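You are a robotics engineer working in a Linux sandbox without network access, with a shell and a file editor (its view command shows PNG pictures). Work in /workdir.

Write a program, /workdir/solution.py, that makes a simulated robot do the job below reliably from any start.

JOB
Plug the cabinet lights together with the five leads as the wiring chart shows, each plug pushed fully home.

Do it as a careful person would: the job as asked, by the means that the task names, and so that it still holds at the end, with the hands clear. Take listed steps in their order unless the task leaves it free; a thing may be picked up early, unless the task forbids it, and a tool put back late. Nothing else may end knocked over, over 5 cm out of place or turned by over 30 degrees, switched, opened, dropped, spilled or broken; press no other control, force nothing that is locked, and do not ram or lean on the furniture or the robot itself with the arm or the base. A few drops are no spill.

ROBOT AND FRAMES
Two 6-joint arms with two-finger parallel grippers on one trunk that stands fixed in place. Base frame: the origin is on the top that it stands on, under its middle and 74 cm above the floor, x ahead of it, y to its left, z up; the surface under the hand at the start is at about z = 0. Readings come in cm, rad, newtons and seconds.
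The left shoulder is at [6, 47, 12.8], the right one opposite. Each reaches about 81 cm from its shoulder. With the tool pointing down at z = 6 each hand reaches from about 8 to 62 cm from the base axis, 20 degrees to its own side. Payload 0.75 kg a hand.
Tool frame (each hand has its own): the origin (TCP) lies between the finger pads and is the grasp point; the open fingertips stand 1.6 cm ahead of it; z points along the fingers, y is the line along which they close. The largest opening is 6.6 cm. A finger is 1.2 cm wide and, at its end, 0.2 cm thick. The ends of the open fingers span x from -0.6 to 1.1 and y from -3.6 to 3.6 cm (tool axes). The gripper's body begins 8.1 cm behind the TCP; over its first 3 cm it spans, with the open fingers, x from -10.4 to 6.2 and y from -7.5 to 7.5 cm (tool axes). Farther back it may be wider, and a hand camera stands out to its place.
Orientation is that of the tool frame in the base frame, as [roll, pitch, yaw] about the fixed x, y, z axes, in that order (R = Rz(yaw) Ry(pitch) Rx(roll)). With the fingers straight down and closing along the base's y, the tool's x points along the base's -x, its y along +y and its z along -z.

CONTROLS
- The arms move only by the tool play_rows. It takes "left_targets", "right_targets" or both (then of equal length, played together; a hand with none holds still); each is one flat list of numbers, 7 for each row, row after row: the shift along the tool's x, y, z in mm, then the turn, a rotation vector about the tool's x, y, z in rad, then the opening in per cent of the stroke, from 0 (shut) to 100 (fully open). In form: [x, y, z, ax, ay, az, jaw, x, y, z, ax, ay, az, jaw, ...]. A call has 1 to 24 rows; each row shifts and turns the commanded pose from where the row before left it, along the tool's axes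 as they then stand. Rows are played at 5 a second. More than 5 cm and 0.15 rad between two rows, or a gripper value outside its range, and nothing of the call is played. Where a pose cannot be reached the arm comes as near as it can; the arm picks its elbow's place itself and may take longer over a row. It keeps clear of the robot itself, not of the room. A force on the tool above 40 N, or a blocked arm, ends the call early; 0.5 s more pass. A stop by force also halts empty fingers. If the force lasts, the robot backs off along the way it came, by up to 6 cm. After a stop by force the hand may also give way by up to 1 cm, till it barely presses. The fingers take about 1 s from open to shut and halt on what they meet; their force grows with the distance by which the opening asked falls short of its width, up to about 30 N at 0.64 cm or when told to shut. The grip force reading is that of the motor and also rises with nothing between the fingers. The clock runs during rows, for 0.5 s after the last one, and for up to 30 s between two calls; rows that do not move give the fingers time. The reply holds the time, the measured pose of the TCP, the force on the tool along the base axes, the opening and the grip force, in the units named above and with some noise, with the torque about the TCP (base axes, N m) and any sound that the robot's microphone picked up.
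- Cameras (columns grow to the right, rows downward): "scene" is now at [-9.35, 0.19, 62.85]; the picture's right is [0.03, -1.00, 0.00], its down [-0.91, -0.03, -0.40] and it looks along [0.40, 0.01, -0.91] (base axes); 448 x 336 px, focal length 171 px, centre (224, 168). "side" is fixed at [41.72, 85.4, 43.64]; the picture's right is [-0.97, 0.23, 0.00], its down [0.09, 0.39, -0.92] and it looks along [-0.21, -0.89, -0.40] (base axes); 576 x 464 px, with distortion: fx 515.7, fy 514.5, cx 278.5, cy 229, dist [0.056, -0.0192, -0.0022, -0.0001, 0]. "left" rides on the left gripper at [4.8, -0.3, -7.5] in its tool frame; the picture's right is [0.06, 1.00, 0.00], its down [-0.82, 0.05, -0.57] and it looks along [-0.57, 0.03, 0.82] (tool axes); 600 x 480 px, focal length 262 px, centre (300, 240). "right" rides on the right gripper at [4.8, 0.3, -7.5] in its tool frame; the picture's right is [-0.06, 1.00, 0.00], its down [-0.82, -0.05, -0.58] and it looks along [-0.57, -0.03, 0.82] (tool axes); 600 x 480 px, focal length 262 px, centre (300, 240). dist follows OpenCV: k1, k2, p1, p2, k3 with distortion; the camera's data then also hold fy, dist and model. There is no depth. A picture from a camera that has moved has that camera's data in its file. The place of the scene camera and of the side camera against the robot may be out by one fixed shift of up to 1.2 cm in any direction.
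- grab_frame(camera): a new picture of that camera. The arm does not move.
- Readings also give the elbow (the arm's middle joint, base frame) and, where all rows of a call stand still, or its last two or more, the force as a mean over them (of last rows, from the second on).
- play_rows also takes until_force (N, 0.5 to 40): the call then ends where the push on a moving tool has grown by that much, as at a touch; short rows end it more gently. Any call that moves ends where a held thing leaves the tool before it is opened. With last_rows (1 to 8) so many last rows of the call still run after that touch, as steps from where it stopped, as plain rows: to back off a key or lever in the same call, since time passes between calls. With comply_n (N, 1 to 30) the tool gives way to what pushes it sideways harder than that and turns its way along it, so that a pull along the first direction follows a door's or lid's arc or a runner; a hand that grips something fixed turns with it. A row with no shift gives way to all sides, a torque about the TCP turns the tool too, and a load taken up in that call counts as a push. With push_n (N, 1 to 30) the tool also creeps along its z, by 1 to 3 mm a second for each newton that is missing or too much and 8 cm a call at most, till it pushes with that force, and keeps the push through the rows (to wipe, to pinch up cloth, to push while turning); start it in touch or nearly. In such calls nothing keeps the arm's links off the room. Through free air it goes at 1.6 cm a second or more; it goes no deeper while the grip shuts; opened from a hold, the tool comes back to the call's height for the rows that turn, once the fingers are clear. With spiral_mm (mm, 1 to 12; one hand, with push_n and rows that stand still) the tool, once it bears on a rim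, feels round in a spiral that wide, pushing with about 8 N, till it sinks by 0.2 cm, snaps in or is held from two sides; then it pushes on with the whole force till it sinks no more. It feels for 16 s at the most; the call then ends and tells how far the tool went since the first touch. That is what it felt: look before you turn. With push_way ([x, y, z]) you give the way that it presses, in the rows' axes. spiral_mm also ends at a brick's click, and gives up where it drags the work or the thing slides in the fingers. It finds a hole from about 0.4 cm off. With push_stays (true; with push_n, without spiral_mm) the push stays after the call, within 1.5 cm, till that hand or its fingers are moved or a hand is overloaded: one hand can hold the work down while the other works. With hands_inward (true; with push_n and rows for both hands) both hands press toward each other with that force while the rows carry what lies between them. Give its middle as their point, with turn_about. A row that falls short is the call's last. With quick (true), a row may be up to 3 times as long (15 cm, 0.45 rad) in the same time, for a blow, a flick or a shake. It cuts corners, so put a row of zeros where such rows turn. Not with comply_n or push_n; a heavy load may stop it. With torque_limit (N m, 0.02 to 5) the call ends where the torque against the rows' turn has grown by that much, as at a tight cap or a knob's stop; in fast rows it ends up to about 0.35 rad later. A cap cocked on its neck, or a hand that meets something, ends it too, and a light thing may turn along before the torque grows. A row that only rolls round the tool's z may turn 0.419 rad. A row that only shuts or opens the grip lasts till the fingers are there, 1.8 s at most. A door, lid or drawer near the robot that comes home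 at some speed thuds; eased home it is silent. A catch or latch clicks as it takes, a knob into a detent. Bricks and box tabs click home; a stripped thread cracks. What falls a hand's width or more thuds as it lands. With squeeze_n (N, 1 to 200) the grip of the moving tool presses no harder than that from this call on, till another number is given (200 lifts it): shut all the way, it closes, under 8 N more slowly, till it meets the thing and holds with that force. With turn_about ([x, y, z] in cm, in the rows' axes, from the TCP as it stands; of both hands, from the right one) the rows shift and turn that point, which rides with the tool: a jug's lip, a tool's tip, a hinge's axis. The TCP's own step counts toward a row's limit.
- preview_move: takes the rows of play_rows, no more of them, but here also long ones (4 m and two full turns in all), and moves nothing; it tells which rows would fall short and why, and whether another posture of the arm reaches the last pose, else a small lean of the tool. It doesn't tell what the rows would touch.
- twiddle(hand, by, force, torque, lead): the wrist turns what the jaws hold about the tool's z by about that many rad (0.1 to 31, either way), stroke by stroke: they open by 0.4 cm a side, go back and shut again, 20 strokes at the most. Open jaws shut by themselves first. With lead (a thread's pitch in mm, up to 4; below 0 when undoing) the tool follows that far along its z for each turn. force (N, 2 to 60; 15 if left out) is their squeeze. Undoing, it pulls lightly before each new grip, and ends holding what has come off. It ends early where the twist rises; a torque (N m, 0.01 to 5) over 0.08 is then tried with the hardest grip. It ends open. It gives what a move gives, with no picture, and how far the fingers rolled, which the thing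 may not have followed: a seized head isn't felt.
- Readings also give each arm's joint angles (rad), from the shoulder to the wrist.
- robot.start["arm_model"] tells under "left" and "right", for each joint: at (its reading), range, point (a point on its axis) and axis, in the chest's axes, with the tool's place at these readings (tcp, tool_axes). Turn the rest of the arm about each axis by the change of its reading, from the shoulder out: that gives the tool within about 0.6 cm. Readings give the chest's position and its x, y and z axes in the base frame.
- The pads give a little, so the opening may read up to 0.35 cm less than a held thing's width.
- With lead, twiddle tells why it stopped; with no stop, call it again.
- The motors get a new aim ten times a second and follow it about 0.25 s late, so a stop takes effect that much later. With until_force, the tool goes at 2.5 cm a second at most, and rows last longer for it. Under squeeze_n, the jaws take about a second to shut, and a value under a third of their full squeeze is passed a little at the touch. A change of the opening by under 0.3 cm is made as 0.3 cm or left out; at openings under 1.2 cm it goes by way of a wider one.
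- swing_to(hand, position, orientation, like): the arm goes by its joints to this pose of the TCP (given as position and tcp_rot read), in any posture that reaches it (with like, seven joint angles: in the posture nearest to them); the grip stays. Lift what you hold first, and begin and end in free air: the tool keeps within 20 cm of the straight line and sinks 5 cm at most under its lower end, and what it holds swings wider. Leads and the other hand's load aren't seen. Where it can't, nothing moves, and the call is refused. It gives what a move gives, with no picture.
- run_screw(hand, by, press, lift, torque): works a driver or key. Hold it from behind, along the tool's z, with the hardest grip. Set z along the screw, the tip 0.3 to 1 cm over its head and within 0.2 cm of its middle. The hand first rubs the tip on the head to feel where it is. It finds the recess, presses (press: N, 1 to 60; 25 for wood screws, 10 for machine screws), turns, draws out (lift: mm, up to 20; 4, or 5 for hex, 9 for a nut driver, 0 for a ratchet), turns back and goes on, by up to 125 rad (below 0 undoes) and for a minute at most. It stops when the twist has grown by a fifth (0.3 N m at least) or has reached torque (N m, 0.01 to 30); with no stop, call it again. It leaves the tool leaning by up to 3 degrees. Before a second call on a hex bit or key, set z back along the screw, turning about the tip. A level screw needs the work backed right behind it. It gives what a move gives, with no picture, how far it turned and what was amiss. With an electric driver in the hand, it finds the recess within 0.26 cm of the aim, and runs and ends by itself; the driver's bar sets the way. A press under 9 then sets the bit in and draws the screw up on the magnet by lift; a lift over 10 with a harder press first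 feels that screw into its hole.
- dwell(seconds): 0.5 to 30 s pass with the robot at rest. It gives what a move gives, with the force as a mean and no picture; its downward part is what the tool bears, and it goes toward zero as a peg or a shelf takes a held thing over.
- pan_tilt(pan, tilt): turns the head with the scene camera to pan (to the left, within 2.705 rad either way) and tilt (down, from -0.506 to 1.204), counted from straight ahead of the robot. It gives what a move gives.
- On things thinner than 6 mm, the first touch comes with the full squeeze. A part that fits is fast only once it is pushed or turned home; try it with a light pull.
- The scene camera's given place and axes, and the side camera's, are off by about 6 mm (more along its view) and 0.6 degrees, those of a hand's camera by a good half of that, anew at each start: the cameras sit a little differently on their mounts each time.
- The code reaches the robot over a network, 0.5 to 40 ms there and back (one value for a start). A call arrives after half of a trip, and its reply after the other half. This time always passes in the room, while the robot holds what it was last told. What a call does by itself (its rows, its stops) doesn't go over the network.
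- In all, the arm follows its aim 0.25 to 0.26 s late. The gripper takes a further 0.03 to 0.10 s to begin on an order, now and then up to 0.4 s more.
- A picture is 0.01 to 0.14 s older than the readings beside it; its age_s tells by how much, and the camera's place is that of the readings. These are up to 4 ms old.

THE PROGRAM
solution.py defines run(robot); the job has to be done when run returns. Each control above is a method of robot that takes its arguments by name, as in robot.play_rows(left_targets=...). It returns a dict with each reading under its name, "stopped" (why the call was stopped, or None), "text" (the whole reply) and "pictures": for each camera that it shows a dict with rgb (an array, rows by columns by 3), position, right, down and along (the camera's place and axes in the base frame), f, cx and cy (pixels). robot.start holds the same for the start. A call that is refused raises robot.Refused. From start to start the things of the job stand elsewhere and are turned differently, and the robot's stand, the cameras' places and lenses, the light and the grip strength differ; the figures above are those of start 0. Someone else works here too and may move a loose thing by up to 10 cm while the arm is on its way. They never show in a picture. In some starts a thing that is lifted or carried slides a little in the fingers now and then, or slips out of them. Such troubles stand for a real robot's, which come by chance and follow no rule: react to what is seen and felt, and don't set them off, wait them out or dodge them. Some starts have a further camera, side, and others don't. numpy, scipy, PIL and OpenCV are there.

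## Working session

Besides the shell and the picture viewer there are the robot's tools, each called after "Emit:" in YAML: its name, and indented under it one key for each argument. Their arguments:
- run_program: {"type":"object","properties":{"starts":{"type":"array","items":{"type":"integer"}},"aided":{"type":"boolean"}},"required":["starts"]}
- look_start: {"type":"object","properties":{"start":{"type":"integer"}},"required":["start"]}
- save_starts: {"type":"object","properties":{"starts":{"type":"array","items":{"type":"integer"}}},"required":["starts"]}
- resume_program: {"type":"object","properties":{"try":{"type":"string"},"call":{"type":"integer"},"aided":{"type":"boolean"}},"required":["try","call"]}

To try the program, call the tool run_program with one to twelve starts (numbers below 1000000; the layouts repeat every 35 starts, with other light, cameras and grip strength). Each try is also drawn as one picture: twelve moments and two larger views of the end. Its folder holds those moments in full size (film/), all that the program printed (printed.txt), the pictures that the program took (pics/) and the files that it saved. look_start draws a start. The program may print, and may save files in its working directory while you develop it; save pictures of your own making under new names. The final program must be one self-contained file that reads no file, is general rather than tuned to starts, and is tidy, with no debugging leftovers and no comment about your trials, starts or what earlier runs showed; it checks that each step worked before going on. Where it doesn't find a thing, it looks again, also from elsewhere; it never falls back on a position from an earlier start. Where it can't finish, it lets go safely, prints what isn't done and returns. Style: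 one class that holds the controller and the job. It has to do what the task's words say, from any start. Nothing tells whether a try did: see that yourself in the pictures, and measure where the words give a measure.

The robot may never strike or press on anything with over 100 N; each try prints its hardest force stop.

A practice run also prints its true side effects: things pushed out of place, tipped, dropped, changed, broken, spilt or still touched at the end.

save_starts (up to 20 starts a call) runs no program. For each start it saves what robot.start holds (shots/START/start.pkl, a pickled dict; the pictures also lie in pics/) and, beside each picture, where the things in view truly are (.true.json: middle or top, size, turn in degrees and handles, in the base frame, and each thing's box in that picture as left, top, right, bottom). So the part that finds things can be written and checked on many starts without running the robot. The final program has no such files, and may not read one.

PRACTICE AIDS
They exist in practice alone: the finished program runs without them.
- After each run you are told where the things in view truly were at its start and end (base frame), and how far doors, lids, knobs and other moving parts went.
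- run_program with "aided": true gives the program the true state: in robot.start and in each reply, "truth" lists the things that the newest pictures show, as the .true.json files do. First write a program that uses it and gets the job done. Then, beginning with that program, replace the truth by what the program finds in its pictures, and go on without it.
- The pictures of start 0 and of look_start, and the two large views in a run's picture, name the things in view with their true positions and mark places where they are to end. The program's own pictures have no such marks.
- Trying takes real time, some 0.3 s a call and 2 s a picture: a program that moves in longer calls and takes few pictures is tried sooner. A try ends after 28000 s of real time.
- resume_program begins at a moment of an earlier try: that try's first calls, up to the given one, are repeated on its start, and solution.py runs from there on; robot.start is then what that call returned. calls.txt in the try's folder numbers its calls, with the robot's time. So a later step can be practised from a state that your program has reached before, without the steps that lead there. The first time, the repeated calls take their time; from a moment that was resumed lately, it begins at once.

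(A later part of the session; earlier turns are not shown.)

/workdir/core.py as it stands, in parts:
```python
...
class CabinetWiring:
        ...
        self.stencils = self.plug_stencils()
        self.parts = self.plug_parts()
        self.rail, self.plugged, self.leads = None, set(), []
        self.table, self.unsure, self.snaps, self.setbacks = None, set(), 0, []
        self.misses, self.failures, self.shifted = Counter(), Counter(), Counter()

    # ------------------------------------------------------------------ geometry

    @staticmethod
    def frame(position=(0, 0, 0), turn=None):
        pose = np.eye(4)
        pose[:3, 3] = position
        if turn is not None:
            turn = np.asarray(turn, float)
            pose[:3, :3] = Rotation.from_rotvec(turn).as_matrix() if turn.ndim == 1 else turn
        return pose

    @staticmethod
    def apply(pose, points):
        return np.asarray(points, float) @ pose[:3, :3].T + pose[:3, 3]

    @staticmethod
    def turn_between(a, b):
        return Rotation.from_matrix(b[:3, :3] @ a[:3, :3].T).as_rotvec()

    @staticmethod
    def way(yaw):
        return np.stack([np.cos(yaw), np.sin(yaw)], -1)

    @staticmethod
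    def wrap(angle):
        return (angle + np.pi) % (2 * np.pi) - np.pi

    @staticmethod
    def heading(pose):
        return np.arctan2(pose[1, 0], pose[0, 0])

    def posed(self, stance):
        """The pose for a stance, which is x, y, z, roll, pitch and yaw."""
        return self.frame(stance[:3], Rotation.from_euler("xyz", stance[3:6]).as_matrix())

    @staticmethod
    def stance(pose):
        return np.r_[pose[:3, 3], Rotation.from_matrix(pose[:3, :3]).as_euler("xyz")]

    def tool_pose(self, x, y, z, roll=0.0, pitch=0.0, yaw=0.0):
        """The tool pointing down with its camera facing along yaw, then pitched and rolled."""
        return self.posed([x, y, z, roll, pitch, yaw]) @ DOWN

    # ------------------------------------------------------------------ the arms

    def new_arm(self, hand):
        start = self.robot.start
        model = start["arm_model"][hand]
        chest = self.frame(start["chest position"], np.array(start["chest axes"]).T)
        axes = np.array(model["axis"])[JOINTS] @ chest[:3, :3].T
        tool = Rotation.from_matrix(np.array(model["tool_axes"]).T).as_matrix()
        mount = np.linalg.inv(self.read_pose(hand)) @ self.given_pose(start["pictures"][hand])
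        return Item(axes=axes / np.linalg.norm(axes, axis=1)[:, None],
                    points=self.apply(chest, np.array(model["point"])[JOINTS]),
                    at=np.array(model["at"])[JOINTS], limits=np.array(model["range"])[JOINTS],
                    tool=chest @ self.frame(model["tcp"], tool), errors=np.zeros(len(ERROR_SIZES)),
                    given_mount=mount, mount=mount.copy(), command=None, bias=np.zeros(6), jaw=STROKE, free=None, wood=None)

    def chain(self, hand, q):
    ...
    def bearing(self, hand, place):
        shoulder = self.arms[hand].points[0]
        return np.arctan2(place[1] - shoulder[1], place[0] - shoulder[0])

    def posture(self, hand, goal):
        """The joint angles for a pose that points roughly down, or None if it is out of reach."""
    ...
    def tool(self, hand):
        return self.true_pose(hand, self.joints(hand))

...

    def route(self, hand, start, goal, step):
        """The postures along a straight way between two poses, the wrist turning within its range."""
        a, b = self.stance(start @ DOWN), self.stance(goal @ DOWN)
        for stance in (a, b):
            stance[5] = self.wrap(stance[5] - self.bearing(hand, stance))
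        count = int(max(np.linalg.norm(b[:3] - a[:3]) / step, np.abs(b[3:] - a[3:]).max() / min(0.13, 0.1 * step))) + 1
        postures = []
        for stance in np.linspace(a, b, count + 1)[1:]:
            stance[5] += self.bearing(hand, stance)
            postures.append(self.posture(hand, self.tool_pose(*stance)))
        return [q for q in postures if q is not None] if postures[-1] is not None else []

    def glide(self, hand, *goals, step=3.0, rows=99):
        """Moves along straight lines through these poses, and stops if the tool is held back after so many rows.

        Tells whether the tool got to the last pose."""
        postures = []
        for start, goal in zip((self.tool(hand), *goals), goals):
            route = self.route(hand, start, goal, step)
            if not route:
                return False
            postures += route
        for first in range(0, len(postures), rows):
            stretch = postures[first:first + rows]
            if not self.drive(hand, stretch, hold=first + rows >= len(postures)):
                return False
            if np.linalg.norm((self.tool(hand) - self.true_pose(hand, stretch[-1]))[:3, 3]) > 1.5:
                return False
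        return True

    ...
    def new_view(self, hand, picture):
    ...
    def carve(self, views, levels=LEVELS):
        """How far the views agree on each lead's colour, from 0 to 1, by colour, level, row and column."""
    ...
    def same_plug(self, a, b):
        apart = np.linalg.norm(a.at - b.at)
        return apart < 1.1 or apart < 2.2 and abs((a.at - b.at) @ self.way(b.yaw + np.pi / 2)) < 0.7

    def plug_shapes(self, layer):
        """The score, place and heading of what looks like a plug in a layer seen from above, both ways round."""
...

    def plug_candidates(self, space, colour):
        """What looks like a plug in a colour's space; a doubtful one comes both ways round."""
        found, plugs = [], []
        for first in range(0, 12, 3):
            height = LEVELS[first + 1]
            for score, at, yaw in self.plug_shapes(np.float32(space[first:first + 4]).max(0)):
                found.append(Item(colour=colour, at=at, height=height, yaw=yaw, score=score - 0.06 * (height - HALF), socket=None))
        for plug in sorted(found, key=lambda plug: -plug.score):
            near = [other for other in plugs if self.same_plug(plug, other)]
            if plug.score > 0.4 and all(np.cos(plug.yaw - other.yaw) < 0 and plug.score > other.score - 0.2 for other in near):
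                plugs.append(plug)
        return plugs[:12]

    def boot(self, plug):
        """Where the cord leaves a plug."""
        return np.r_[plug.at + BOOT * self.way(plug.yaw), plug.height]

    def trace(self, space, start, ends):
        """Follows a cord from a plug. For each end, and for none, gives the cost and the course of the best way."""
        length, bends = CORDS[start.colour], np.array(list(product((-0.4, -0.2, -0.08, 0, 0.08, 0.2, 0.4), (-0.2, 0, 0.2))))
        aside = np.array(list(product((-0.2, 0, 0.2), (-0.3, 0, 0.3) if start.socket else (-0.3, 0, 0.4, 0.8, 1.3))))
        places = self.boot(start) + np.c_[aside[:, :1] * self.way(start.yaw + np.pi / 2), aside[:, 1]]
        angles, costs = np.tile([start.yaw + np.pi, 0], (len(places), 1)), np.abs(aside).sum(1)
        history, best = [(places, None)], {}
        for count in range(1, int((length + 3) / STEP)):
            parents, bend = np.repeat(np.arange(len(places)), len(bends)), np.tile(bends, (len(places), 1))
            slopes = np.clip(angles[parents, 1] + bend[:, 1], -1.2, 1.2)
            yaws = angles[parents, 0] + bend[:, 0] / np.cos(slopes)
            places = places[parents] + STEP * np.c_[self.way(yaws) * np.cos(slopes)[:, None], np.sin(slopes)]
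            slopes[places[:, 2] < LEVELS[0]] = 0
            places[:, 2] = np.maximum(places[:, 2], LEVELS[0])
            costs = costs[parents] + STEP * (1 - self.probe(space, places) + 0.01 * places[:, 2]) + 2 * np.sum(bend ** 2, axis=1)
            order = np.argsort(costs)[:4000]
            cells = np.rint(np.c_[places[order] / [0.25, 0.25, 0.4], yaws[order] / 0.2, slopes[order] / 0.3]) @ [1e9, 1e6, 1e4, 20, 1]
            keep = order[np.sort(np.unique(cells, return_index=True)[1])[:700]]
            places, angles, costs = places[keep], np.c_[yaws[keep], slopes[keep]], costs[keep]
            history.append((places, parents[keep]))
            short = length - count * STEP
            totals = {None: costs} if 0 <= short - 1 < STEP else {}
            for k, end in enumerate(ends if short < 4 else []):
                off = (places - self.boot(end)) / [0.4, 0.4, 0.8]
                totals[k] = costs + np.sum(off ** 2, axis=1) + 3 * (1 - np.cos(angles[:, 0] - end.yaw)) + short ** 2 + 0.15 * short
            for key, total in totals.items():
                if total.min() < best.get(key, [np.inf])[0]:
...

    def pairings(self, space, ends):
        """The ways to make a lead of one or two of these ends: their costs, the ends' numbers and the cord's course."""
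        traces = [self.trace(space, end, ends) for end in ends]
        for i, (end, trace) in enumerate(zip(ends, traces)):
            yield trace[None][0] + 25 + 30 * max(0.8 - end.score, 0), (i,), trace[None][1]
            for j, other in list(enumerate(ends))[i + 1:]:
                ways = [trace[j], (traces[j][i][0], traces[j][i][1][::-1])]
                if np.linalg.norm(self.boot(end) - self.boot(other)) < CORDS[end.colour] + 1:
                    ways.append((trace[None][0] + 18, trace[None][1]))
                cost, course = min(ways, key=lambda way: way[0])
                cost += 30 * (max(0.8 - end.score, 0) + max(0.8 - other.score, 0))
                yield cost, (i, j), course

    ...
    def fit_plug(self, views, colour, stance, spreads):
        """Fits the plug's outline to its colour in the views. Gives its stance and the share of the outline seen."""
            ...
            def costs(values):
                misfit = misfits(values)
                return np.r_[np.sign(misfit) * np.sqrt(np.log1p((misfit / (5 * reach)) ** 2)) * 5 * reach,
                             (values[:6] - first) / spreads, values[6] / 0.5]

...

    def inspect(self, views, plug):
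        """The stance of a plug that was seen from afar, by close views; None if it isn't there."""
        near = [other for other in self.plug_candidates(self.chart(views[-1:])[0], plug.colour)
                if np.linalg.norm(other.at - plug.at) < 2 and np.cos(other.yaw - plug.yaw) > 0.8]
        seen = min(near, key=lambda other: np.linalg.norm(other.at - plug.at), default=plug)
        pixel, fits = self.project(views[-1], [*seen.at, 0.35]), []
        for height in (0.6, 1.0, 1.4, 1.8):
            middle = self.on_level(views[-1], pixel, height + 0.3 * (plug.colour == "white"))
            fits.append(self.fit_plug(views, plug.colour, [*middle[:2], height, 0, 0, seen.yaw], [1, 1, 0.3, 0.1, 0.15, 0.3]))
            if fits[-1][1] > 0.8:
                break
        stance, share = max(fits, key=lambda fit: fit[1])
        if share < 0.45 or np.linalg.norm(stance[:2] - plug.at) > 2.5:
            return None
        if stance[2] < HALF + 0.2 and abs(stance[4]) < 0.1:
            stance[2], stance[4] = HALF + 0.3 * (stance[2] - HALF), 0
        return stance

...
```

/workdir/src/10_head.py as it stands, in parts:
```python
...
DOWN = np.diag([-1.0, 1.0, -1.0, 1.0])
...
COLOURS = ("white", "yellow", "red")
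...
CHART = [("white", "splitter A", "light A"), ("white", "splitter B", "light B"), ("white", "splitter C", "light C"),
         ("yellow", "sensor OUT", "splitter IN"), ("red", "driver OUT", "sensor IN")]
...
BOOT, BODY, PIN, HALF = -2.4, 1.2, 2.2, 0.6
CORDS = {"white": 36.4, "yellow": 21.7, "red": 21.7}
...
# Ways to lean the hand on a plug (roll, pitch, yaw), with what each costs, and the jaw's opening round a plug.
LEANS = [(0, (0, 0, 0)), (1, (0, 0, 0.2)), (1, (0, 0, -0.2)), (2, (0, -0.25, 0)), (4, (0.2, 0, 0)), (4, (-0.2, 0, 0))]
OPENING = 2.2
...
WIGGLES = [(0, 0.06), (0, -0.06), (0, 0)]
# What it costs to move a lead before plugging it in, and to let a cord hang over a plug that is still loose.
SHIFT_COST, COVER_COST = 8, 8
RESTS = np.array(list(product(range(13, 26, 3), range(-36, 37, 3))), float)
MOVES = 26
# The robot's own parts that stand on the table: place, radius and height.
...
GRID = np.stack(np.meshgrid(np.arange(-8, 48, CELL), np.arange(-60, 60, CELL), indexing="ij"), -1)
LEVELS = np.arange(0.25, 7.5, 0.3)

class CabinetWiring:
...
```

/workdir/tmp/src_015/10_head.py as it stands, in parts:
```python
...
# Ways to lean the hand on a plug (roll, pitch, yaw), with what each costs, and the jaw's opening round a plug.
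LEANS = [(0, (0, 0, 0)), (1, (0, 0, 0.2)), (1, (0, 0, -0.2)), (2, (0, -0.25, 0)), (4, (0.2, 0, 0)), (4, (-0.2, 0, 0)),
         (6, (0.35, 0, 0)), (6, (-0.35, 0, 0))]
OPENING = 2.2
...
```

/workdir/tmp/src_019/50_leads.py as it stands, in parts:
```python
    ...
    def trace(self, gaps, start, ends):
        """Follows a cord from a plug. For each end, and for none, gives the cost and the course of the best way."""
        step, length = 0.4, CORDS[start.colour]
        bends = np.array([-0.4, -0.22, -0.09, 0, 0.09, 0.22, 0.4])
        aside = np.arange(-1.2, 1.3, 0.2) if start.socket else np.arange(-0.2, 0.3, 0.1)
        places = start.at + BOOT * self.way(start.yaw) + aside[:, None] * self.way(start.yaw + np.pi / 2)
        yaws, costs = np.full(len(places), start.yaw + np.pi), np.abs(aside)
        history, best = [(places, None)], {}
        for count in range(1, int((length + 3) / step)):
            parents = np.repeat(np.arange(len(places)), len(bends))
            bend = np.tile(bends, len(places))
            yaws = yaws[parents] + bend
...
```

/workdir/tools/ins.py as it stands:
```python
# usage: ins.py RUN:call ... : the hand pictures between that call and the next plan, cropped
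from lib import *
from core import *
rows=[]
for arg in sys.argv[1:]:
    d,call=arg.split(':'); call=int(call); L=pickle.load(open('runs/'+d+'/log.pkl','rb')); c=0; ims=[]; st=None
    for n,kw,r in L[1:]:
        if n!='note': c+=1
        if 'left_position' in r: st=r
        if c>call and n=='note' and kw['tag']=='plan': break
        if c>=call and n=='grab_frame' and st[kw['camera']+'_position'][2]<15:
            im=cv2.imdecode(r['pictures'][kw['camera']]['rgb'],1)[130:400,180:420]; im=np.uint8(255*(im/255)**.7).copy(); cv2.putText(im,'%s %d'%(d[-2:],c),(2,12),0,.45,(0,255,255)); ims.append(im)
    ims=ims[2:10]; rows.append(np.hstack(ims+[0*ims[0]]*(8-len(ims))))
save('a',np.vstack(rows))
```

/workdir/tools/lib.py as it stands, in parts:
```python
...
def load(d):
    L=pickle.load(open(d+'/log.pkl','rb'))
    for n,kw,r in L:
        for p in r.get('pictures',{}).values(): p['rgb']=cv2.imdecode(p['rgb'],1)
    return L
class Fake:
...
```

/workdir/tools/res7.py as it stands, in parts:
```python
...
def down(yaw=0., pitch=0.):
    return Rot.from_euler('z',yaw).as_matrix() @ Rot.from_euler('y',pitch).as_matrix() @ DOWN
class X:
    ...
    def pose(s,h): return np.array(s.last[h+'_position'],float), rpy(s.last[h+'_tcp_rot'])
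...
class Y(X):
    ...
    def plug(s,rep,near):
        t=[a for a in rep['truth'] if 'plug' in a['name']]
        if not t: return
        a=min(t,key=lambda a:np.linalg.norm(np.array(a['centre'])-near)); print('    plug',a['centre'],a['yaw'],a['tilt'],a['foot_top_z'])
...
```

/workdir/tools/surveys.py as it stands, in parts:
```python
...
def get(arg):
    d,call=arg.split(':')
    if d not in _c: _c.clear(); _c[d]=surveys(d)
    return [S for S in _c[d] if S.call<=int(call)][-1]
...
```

View /workdir/tmp/a.png

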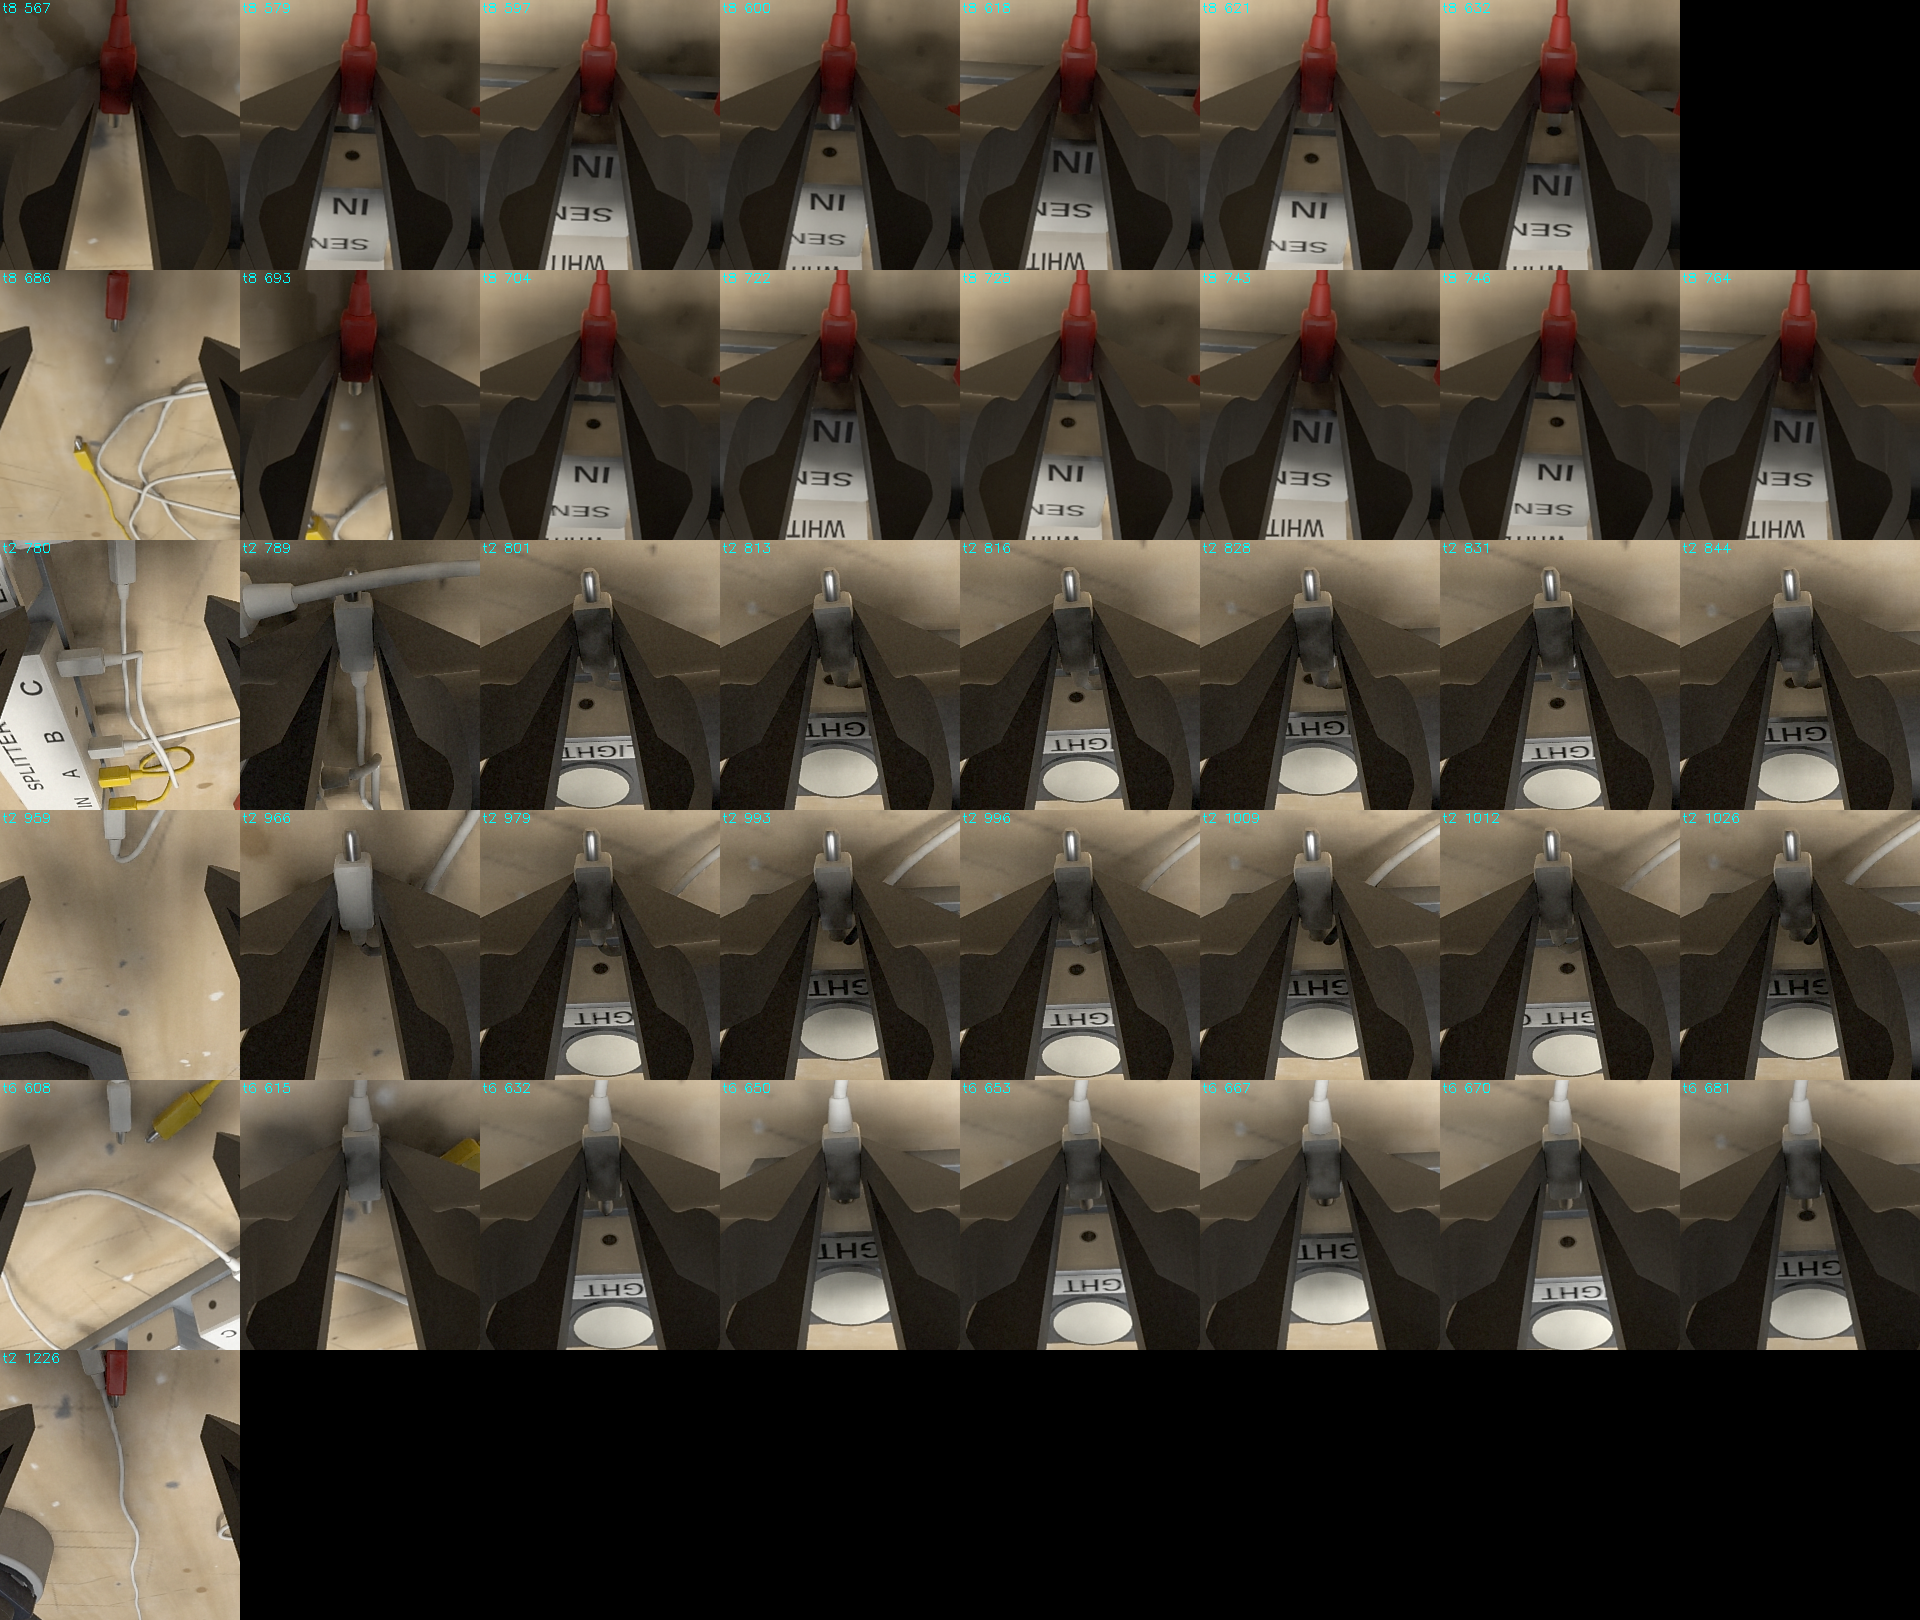

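```bash
cd /workdir && sleep 420; cat tmp/sc1.txt tmp/sc2.txt | cut -c1-190
```

```text
019_start0 273 w0:2/15 w1:12/9 w2:21/9 y0:8/22 r0:1/25  BAD white [[34, 4, 3], [34, -10, 3]] found[1 1] BAD white [[34, 0, 3], [29, -25, 1]] found[1 1]
019_start0 342 w0:2/15 w2:21/0 w2:21/0 y0:5/23 r0:1/25  BAD white [[34, 4, 3], [34, -10, 3]] found[1 1] BAD white [[34, 0, 3], [34, -18, 3]] found[1 1]
019_start0 585 w2:6/23 w2:6/6 w2:15/6 y0:6/22 r0:1/14  BAD white [[34, 4, 3], [34, -10, 3]] found[1 1] BAD white [[34, 0, 3], [34, -18, 3]] found[1 1]
019_start0 722 w2:6/24 w2:8/8 w2:14/8 y0:4/23 r2:4/99  BAD white [[34, 4, 3], [34, -10, 3]] found[1 1] BAD white [[34, 0, 3], [34, -18, 3]] found[1 1]
019_start0 surveys 14
019_start1 205 w0:4/11 w0:4/0 w1:9/0 y0:4/22 r0:1/25  BAD white [[23, 22, 1], [34, -10, 3]] found[1 1] BAD white [[11, 12, 1], [26, -17, 1]] found[1 1]
019_start1 390 w1:4/0 w0:4/10 w0:8/0 y0:3/24 r0:1/25  lowmargin
019_start1 658 w1:4/16 w1:5/9 w1:23/3 y0:4/17 r0:1/25  lowmargin
019_start1 705 w1:4/17 w1:5/18 w1:23/1 y0:4/25 r0:1/25  lowmargin
019_start1 surveys 16
019_start2 898 w0:2/15 w2:6/11 w1:12/6 y2:27/99 r0:1/25  BAD white [[34, 9, 3], [34, -6, 3]] found[1 1] BAD white [[34, 2, 3], [14, -15, 1]] found[1 1]
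019_start2 surveys 18
019_start6 surveys 14
019_start7 639 w0:2/15 w2:5/27 w2:5/27 y0:25/2 r2:3/99  BAD yellow [[3, -5, 1], [25, 3, 1]] found[0 1]
019_start7 surveys 14
019_start8 880 w2:5/32 w2:6/0 w2:8/0 y0:12/18 r2:3/99  BAD white [[34, 4, 3], [34, -10, 3]] found[1 1] BAD white [[34, 0, 3], [34, -18, 3]] found[1 1]
019_start8 1010 w2:4/23 w2:6/5 w2:19/5 y1:4/24 r2:4/99  BAD white [[34, 4, 3], [34, -10, 3]] found[1 1] BAD white [[34, 0, 3], [34, -18, 3]] found[1 1]
019_start8 surveys 15
019_start9 780 w1:14/10 w2:22/0 w2:31/0 y2:5/99 r0:1/25  BAD white [[34, 4, 3], [34, -10, 3]] found[1 1] BAD white [[34, 0, 3], [34, -18, 3]] found[1 1]
019_start9 833 w1:13/15 w2:23/0 w2:30/0 y2:26/99 r0:1/25  BAD white [[34, 4, 3], [34, -10, 3]] found[1 1] BAD white [[34, 0, 3], [34, -18, 3]] found[1 1]
019_start9 1160 w2:7/15 w1:14/4 w2:25/4 y2:14/99 r0:1/25  lowmargin
019_start9 1254 w2:19/1 w2:23/0 w2:30/0 y2:26/99 r0:1/25  BAD white [[34, 4, 3], [34, -10, 3]] found[1 1] BAD white [[34, 0, 3], [34, -18, 3]] found[1 1]
019_start9 1325 w2:14/8 w2:23/0 w2:30/0 y2:17/99 r1:1/25  BAD white [[34, 4, 3], [34, -10, 3]] found[1 1] BAD white [[34, 0, 3], [34, -18, 3]] found[1 1]
019_start9 1400 w2:17/6 w2:23/0 w2:30/0 y2:25/99 r2:3/99  BAD white [[34, 4, 3], [34, -10, 3]] found[1 1] BAD white [[34, 0, 3], [34, -18, 3]] found[1 1]
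019_start9 surveys 16
```

```bash
cd /workdir && ./py tools/see.py 019_start0:273 019_start0:722 019_start1:658 019_start2:898 019_start7:639 019_start9:1400; cat tmp/sc1.txt tmp/sc2.txt | grep -v 'start[0126789] ' | cut -c1-190
```

```text
019_start0:273 7.0 7.8 0.89@0.6 0.86@0.6 0.94@0.6 0.73@0.6 0.72@0.6 0.96@0.6 0.95@0.6
019_start0:722 6.7 3.3 0.76@0.6 0.73@0.6
019_start1:658 6.9 9.2 0.93@0.6 0.95@0.6 0.87@0.6 0.89@0.6 0.83@0.6 0.95@0.6 0.82@0.6
019_start2:898 6.6 7.7 0.92@0.6 0.92@0.6 0.81@0.6 0.96@0.6 0.93@0.6
019_start7:639 6.6 7.4 0.90@0.6 0.89@0.6 0.86@0.6 0.48@0.6
019_start9:1400 6.1 2.7 
019_start3 surveys 15
```

View /workdir/tmp/a.png

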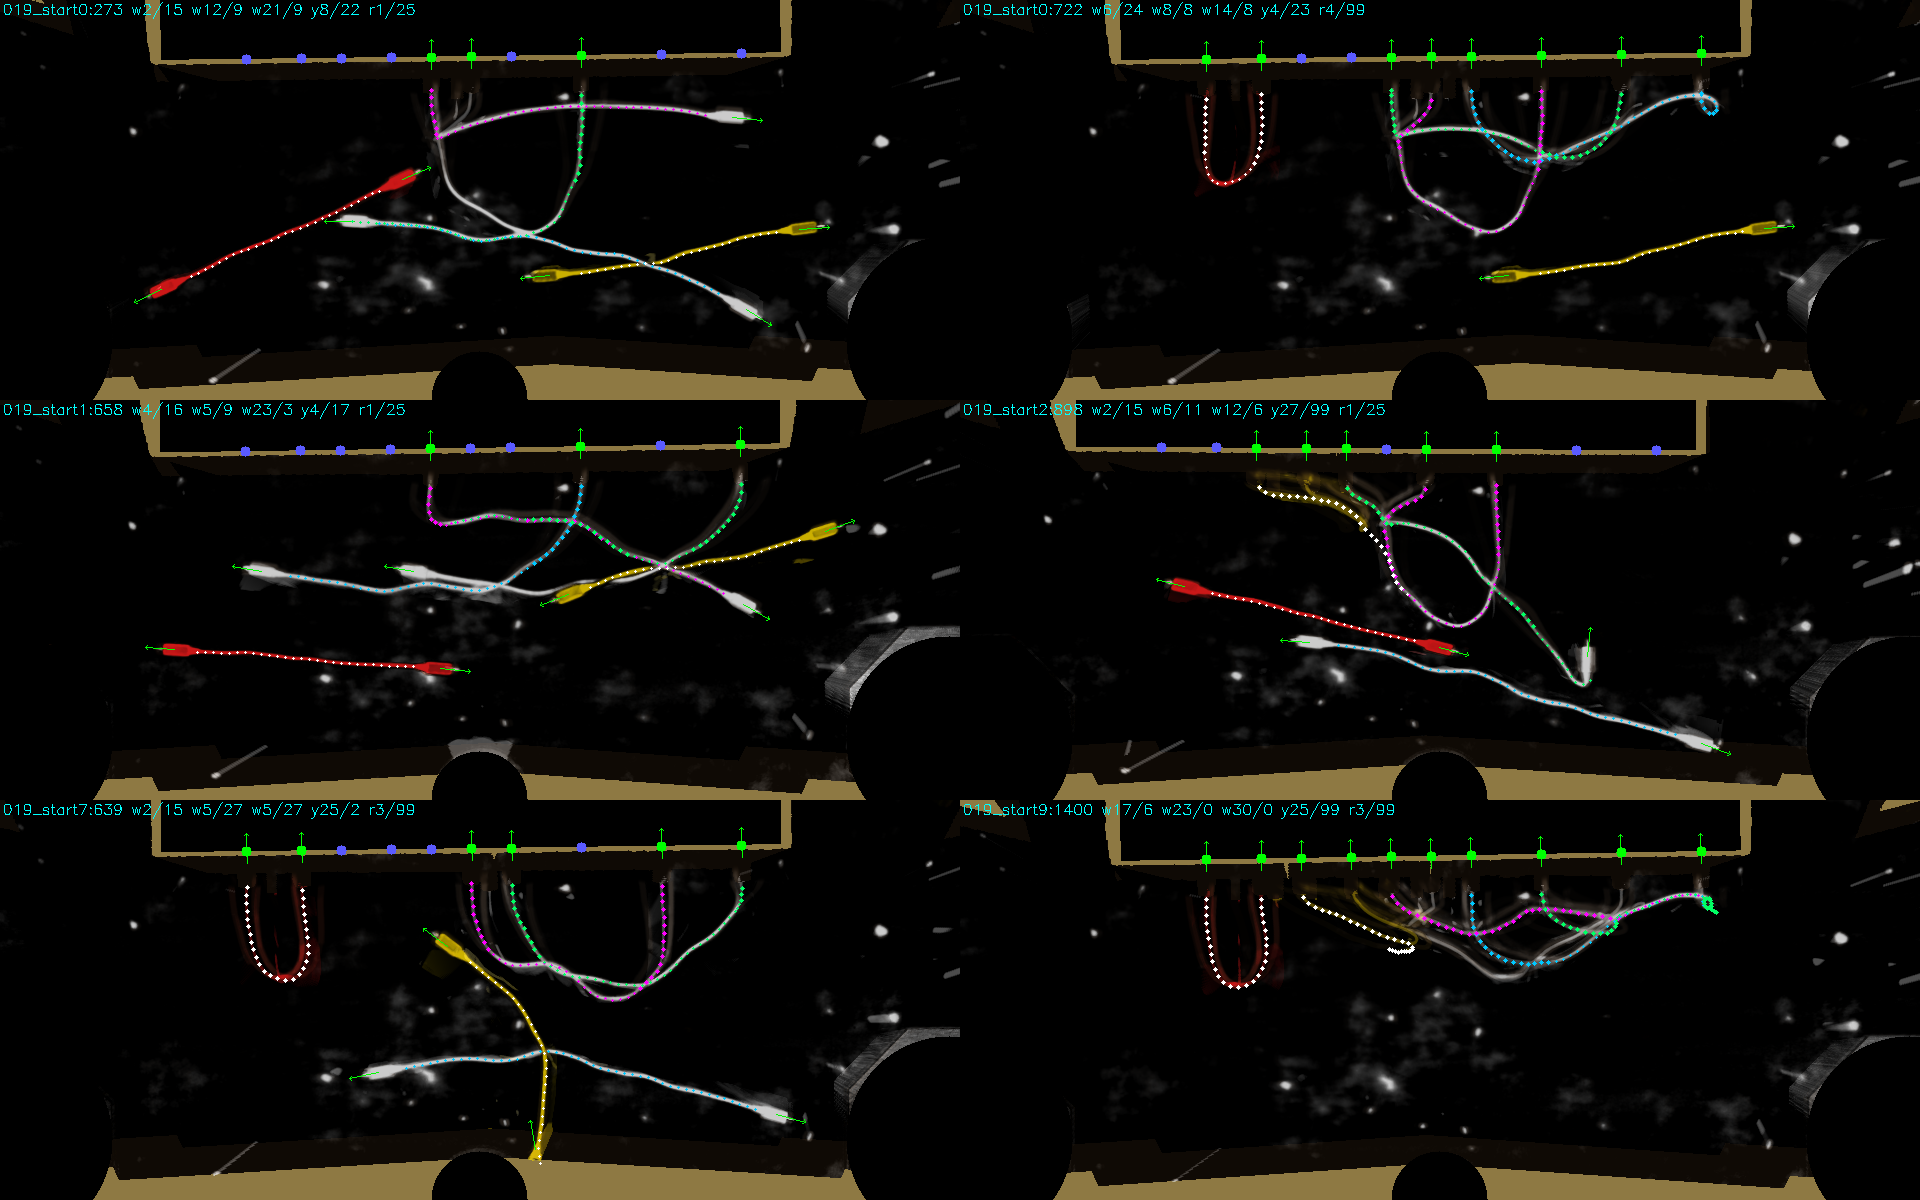

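```bash
cd /workdir && pkill -f score.py
python3 - <<'EOF'
def sub(p,a,b,cnt=1):
    s=open(p).read(); assert a in s,(p,a); open(p,'w').write(s.replace(a,b) if cnt==0 else s.replace(a,b,cnt))
def cut(p,a,b,new):
    s=open(p).read(); i=s.index(a); j=s.index(b,i) if b else len(s); open(p,'w').write(s[:i]+new+s[j:])
H='src/10_head.py'
sub(H,'LEVELS = np.arange(0.25, 7.5, 0.3)','LEVELS = np.arange(0.25, 6.5, 0.3)')
sub(H,'''(4, (0.2, 0, 0)), (4, (-0.2, 0, 0))]''','''(4, (0.2, 0, 0)), (4, (-0.2, 0, 0)),
         (6, (0.45, 0, 0)), (6, (-0.45, 0, 0)), (6, (0, 0.4, 0)), (6, (0, -0.5, 0))]''')
cut(H,'# What it costs to move a lead','MOVES =','''# What it costs to lift a lead clear, to lay it down elsewhere, to unplug it, and to let a cord hang over a loose plug.
HOIST_COST, SHIFT_COST, UNPLUG_COST, COVER_COST = 2, 9, 14, 8
# The places and headings with which a plug may be laid down.
RESTS = np.array(list(product(range(12, 27, 2), range(-38, 39, 2), np.arange(24) * np.pi / 12)))
SURE = 6
''')
sub(H,'MOVES = 26','MOVES = 24')

M='src/20_motion.py'
cut(M,'    def route(','    def glide(','''    def tilted(self, hand, pose, sign=1):
        """A pose with the lean away from the shoulder that the tool needs high up, or with that lean taken off."""
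        out, height = pose[:2, 3] - self.arms[hand].points[0][:2], pose[2, 3]
        tilt = np.clip(max((np.linalg.norm([*out, height + 5]) - 53) / 20, (height - 34) / 24), 0, 1.1)
        turn = sign * tilt * np.clip((height - 12) / 8, 0, 1) * np.r_[out[1], -out[0], 0] / np.linalg.norm(out)
        return self.frame(pose[:3, 3], Rotation.from_rotvec(turn).as_matrix() @ pose[:3, :3])

    def route(self, hand, start, goal, step):
        """The postures along a straight way between two poses, the wrist turning within its range."""
        a, b = self.stance(start @ DOWN), self.stance(goal @ DOWN)
        for stance in (a, b):
            stance[5] = self.wrap(stance[5] - self.bearing(hand, stance))
        count = int(max(np.linalg.norm(b[:3] - a[:3]) / step, np.abs(b[3:] - a[3:]).max() / min(0.13, 0.1 * step))) + 1
        postures = []
        for stance in np.linspace(a, b, count + 1)[1:]:
            stance[5] += self.bearing(hand, stance)
            postures.append(self.posture(hand, self.tilted(hand, self.tool_pose(*stance))))
        return [q for q in postures if q is not None] if postures[-1] is not None else []

''')
sub(M,'zip((self.tool(hand), *goals), goals)','zip((self.tilted(hand, self.tool(hand), -1), *goals), goals)')

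L='src/50_leads.py'
cut(L,'            order = np.argsort(costs)[:4000]','            places, angles, costs = places[keep]','''            keep = self.varied(costs, np.c_[places, yaws, slopes])
''')
sub(L,'    def trace(self','''    @staticmethod
    def varied(costs, states):
        """Picks cheap states of a search (x, y, z, yaw, slope), but not too many from one spot."""
        order = np.argsort(costs)
        cells = np.rint(states[order] / [0.25, 0.25, 0.4, 0.2, 0.3]) @ [1e9, 1e6, 1e4, 20, 1]
        order = order[np.sort(np.unique(cells, return_index=True)[1])]
        spots = np.rint(states[order, :2] / 1.5) @ [1e3, 1]
        grouped = np.argsort(spots, kind="stable")
        ranks = np.arange(len(order)) - np.searchsorted(spots[grouped], spots[grouped])
        return order[grouped][np.argsort(costs[order][grouped] + 0.04 * ranks)[:500]]

    def trace(self''')
cut(L,'    def plug_candidates','        for plug in sorted(found','''    @staticmethod
    def new_end(at, height, yaw, score, socket=None):
        """An end of a lead; its score is 0 if the plug isn't seen. It is looked for again within its spread."""
        return Item(at=at, height=height, yaw=yaw, score=score, socket=socket, spread=1.2)

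    def seated_end(self, name):
        return self.new_end(self.seated(name)[:2, 3], self.rail[2, 3], self.heading(self.rail), 1, name)

    def plug_candidates(self, space):
        """What looks like a plug in a colour's space; a doubtful one comes both ways round."""
        found, plugs = [], []
        for first in range(0, 12, 3):
            height = LEVELS[first + 1]
            for score, at, yaw in self.plug_shapes(np.float32(space[first:first + 4]).max(0)):
                found.append(self.new_end(at, height, yaw, score - 0.06 * (height - HALF)))
''')
sub(L,'def trace(self, space, start, ends):','def trace(self, space, length, start, ends):')
sub(L,'length, bends = CORDS[start.colour], np.array(','bends = np.array(')
cut(L,'    def pairings',None,'''    @staticmethod
    def finished(ends):
        return any({end.socket for end in ends} == set(names) for _, *names in CHART)

    def recalled(self, ends):
        """How much it speaks for two ends being one lead's that they were so before."""
        if self.finished(ends):
            return 2.5 * SURE
        return SURE * any(all(np.linalg.norm(new.at - old.at) < old.spread for new, old in zip(ends, olds))
                          for lead in self.leads if lead.margin > SURE for olds in (lead.ends, lead.ends[::-1]))

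    def pairings(self, space, length, ends):
        """The ways to make a lead of one or two of these ends: their costs, the ends' numbers and the cord's course."""
        traces = [self.trace(space, length, end, ends) for end in ends]
        flaws = [30 * max(0.8 - end.score, 0) for end in ends]
        for i, trace in enumerate(traces):
            yield trace[None][0] + 25 + flaws[i], (i,), trace[None][1]
            for j in range(i + 1, len(ends)):
                ways = [trace[j], (traces[j][i][0], traces[j][i][1][::-1])]
                if np.linalg.norm(self.boot(ends[i]) - self.boot(ends[j])) < length + 1:
                    ways.append((trace[None][0] + 18, trace[None][1]))
                cost, course = min(ways, key=lambda way: way[0])
                yield cost + flaws[i] + flaws[j] - self.recalled([ends[i], ends[j]]), (i, j), course

    def find_leads(self, space, colour):
        """The leads of a colour, each with its ends, its cord's course and the margin by which that pairing is the best."""
        jobs = [names for shade, *names in CHART if shade == colour]
        ends = [self.seated_end(name) for names in jobs for name in names if name in self.plugged]
        seated = set(range(len(ends)))
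        ends += self.plug_candidates(space) if len(ends) < 2 * len(jobs) else []
        same = [next(i for i, other in enumerate(ends) if self.same_plug(end, other)) for end in ends]
        choices = sorted(self.pairings(space, CORDS[colour], ends), key=lambda choice: choice[0])
        choices = [choice for k, choice in enumerate(choices) if k < 26 or len(choice[1]) == 1 and choice[1][0] in seated]
        options = []
        for count in range(len(jobs) + 1):
            for chosen in combinations(choices, count):
                used = [same[i] for _, pair, _ in chosen for i in pair]
                if len(set(used)) == len(used) and set(used) >= seated:
                    options.append((sum(cost for cost, _, _ in chosen) + 45 * (len(jobs) - count), chosen))
        least, best = min(options, key=lambda option: option[0], default=(0, []))
        leads = []
        for cost, pair, course in best:
            rivals = [total for total, chosen in options if {same[i] for i in pair} not in [{same[i] for i in other} for _, other, _ in chosen]]
            step = course[-1] - course[-4]
            hidden = self.new_end(course[-1, :2], course[-1, 2], np.arctan2(step[1], step[0]), 0)
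            leads.append(Item(colour=colour, ends=[*(ends[i] for i in pair), hidden][:2], course=course, doubt=cost,
                              margin=min(rivals, default=np.inf) - least))
        return leads
''')
P='src/55_plug.py'
cut(P,'    def inspect',None,'''    def inspect(self, views, plug, colour):
        """The stance of a plug that was seen from afar, by close views; None if it isn't there."""
        near = [other for other in self.plug_candidates(self.carve(views)[COLOURS.index(colour)])
                if np.linalg.norm(other.at - plug.at) < 2]
        seen = max(near, key=lambda other: other.score + 0.05 * np.cos(other.yaw - plug.yaw), default=plug)
        if np.cos(seen.yaw - plug.yaw) < 0.7:
            return None
        fits = []
        for height in (HALF, 1.0, 1.5, 2.3, 3.2):
            if abs(height - seen.height) < 1.2 and all(share < 0.8 for _, share in fits):
                fits.append(self.fit_plug(views, colour, [*seen.at, height, 0, 0, seen.yaw], [1, 1, 0.3, 0.1, 0.15, 0.3]))
        stance, share = max(fits, key=lambda fit: fit[1])
        self.fit = (stance.copy(), share, seen, near)  # dev
        if share < 0.45 or np.linalg.norm(stance[:2] - plug.at) > 2.5:
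            return None
        if stance[2] < HALF + 0.2 and abs(stance[4]) < 0.1:
            stance[2], stance[4] = HALF + 0.3 * (stance[2] - HALF), 0
        return stance
''')
EOF
python3 tools/build.py; cat > tmp/f4.py <<'EOF'
# inspect, new against old and truth
from lib import *
from core import *
cv2.setNumThreads(1)
R=[]
for d in sys.argv[2:]:
    L=pickle.load(open('runs/'+d+'/log.pkl','rb')); s=CabinetWiring(Fake(L)); G=[]
    for n,kw,r in L[1:]:
        if 'left_position' in r: s.state=r
        if n=='grab_frame': G.append((kw['camera'],r['pictures'][kw['camera']],s.state,r.get('truth',[])))
        if n=='note' and kw['tag']=='plan':
            s.arms=pickle.loads(kw['arms']); s.rail=kw['rail']; s.plugged=kw['plugged']; m=kw['move']; G=[]; call=kw['call']
        if n=='note' and kw['tag']=='ret' and kw['name']=='inspect':
            V=[]
            for h,p,st,_ in G: s.state=st; V.append(s.new_view(h,dict(p,rgb=cv2.imdecode(p['rgb'],1))))
            t=min((t for t in G[-1][3] if 'plug' in t['name']),key=lambda t:np.linalg.norm(t['centre'][:2]-m.plug.at))
            s.fit=None; plug=s.new_end(m.plug.at,0.55,m.plug.yaw,1); new=s.inspect(V,plug,m.lead.colour)
            R.append((d,call,m.lead.colour,kw['out'],new,s.fit,t))
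pickle.dump(R,open(sys.argv[1],'wb'))
EOF
(./py tmp/f4.py tmp/i1.pkl 019_start{0,1,2,3,4,5} &) ; ./py tmp/f4.py tmp/i2.pkl 019_start{6,7,8,9,10,11}; sleep 20; cat > tmp/f5.py <<'EOF'
from lib import *
from core import *
R=pickle.load(open('tmp/i1.pkl','rb'))+pickle.load(open('tmp/i2.pkl','rb')); Z={}
for d,c,col,old,new,fit,t in R:
    tz=t['centre'][2]; flat=tz<0.65 and t['tilt']>87
    if fit and flat: Z.setdefault((col,),[]).append((fit[0][2],fit[0][4],fit[1]))
    diff=None if old is None or new is None else np.r_[new[:3]-old[:3],CabinetWiring.wrap(new[4:]-old[4:])]
    if diff is None or np.abs(diff).max()>0.08 or not flat or abs(new[2]-.6)>.1:
        print(d[9:],c,col[0],'truth z%.1f t%d'%(tz,t['tilt']),'old',None if old is None else old[[2,4]],'new',None if new is None else new[[2,4]],'dxy',None if diff is None else diff[[0,1,4]],fit and '%.2f'%fit[1],fit and ['%.2f'%(o.score*np.sign(np.cos(o.yaw-fit[2].yaw))) for o in fit[3]])
for k,v in Z.items(): print(k,len(v),np.mean(v,0),np.std(v,0),np.max(v,0),np.min(v,0))
EOF
./py tmp/f5.py
```

```text
1 205 w truth z1.3 t59 old [1.44 0.52] new [1.49 0.52] dxy [0.02 0.02 0.  ] 0.68 ['0.65', '-0.46']
1 240 w truth z1.3 t59 old [1.48 0.5 ] new [1.5 0.5] dxy [0.01 0.01 0.  ] 0.80 ['0.62', '-0.44']
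1 275 w truth z1.3 t59 old [1.35 0.58] new [1.39 0.57] dxy [ 0.01  0.02 -0.  ] 0.66 ['0.65', '-0.46']
1 310 w truth z1.3 t59 old [1.39 0.56] new [1.39 0.55] dxy [ 0.  0. -0.] 0.65 ['0.62', '-0.44']
1 390 w truth z1.3 t60 old [1.38 0.53] new [1.37 0.53] dxy [-0.01 -0.    0.  ] 0.67 ['0.66']
1 470 w truth z0.6 t90 old [0.64 0.  ] new [0.53 0.  ] dxy [-0.  0. -0.] 0.93 ['0.95']
2 116 y truth z0.6 t88 old [0.65 0.  ] new [0.55 0.  ] dxy [ 0.01  0.   -0.01] 0.99 ['0.95']
2 225 y truth z0.8 t90 old [0.62 0.  ] new [0.62 0.  ] dxy [0. 0. 0.] 0.84 ['0.86']
2 271 y truth z0.8 t90 old [0.62 0.  ] new [0.62 0.  ] dxy [0. 0. 0.] 0.86 ['0.84']
2 773 w truth z0.8 t90 old [0.55 0.  ] new None dxy None None None
2 951 w truth z0.6 t90 old [0.59 0.  ] new None dxy None None None
2 1070 w truth z0.8 t90 old [0.63 0.  ] new [0.63 0.  ] dxy [-0.  0.  0.] 0.81 ['0.80', '-0.72']
3 117 r truth z0.6 t90 old [ 0.86 -0.01] new [ 0.86 -0.01] dxy [-0. -0.  0.] 0.93 ['0.97']
3 456 w truth z0.6 t90 old [ 0.82 -0.  ] new [ 0.82 -0.  ] dxy [-0. -0. -0.] 0.88 ['0.87']
3 864 y truth z0.6 t90 old [ 0.85 -0.01] new [ 0.85 -0.01] dxy [-0. -0. -0.] 0.90 ['0.95']
4 757 w truth z0.9 t78 old [0.87 0.23] new [0.87 0.23] dxy [ 0.  0. -0.] 0.82 ['0.87', '-0.68']
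4 875 r truth z0.7 t88 old [0.62 0.  ] new [0.62 0.  ] dxy [ 0. -0. -0.] 0.97 ['0.96']
5 270 w truth z0.7 t85 old [0.76 0.1 ] new [0.76 0.1 ] dxy [ 0. -0.  0.] 0.96 ['0.85']
5 362 y truth z3.4 t90 old None new [3.53 0.01] dxy None 0.90 ['0.65']
5 441 y truth z3.3 t92 old None new [ 3.44 -0.02] dxy None 0.87 ['0.60', '-0.45']
5 477 y truth z3.3 t92 old None new [ 3.43 -0.02] dxy None 0.89 ['0.65']
5 513 y truth z3.3 t92 old None new [ 3.46 -0.02] dxy None 0.89 ['0.52', '-0.43']
5 592 y truth z3.3 t92 old None new [ 3.39 -0.03] dxy None 0.90 ['0.62', '-0.46']
5 628 y truth z3.3 t92 old None new [ 3.46 -0.04] dxy None 0.93 ['0.54', '-0.43']
5 717 y truth z1.8 t39 old [1.88 0.87] new [1.83 0.89] dxy [ 0.01 -0.01 -0.01] 0.95 ['0.59', '-0.45']
5 753 y truth z1.8 t39 old [1.89 0.89] new [1.88 0.88] dxy [ 0.01  0.   -0.01] 0.93 ['0.60', '-0.44']
5 789 y truth z1.8 t39 old [1.81 0.89] new [1.82 0.89] dxy [-0. -0. -0.] 0.96 ['0.59', '-0.47']
7 440 w truth z0.6 t90 old [0.7 0. ] new [0.59 0.  ] dxy [-0. -0. -0.] 0.96 ['0.91']
7 711 y truth z0.7 t88 old [0.58 0.  ] new [0.58 0.  ] dxy [-0. -0. -0.] 0.94 ['0.95']
7 764 y truth z0.8 t80 old [0.65 0.2 ] new [0.65 0.2 ] dxy [-0. -0.  0.] 0.95 ['0.87']
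8 678 r truth z0.7 t90 old [0.62 0.  ] new [0.62 0.  ] dxy [-0. -0.  0.] 0.92 ['0.94']
8 810 r truth z0.7 t86 old [0.65 0.  ] new [0.65 0.  ] dxy [0. 0. 0.] 0.85 ['0.94']
8 937 y truth z0.6 t90 old [0.7 0. ] new [0.6 0. ] dxy [-0. -0.  0.] 0.81 ['0.94']
9 61 w truth z0.6 t90 old [0.71 0.  ] new [0.6 0. ] dxy [-0. -0. -0.] 0.92 ['0.90']
9 917 w truth z0.6 t90 old [0.58 0.  ] new [0.57 0.  ] dxy [ 0.01 -0.09  0.01] 0.71 ['0.71']
9 1160 w truth z0.8 t90 old [0.64 0.  ] new [0.64 0.  ] dxy [-0.  0.  0.] 0.87 ['0.84']
('white',) 72 [0.63 0.   0.92] [0.08 0.01 0.06] [0.82 0.04 0.98] [ 0.36 -0.03  0.71]
('red',) 25 [0.56 0.01 0.94] [0.09 0.02 0.05] [0.86 0.06 1.  ] [ 0.4  -0.02  0.82]
('yellow',) 32 [0.6  0.   0.91] [0.11 0.02 0.05] [0.85 0.05 0.99] [ 0.36 -0.02  0.81]
```

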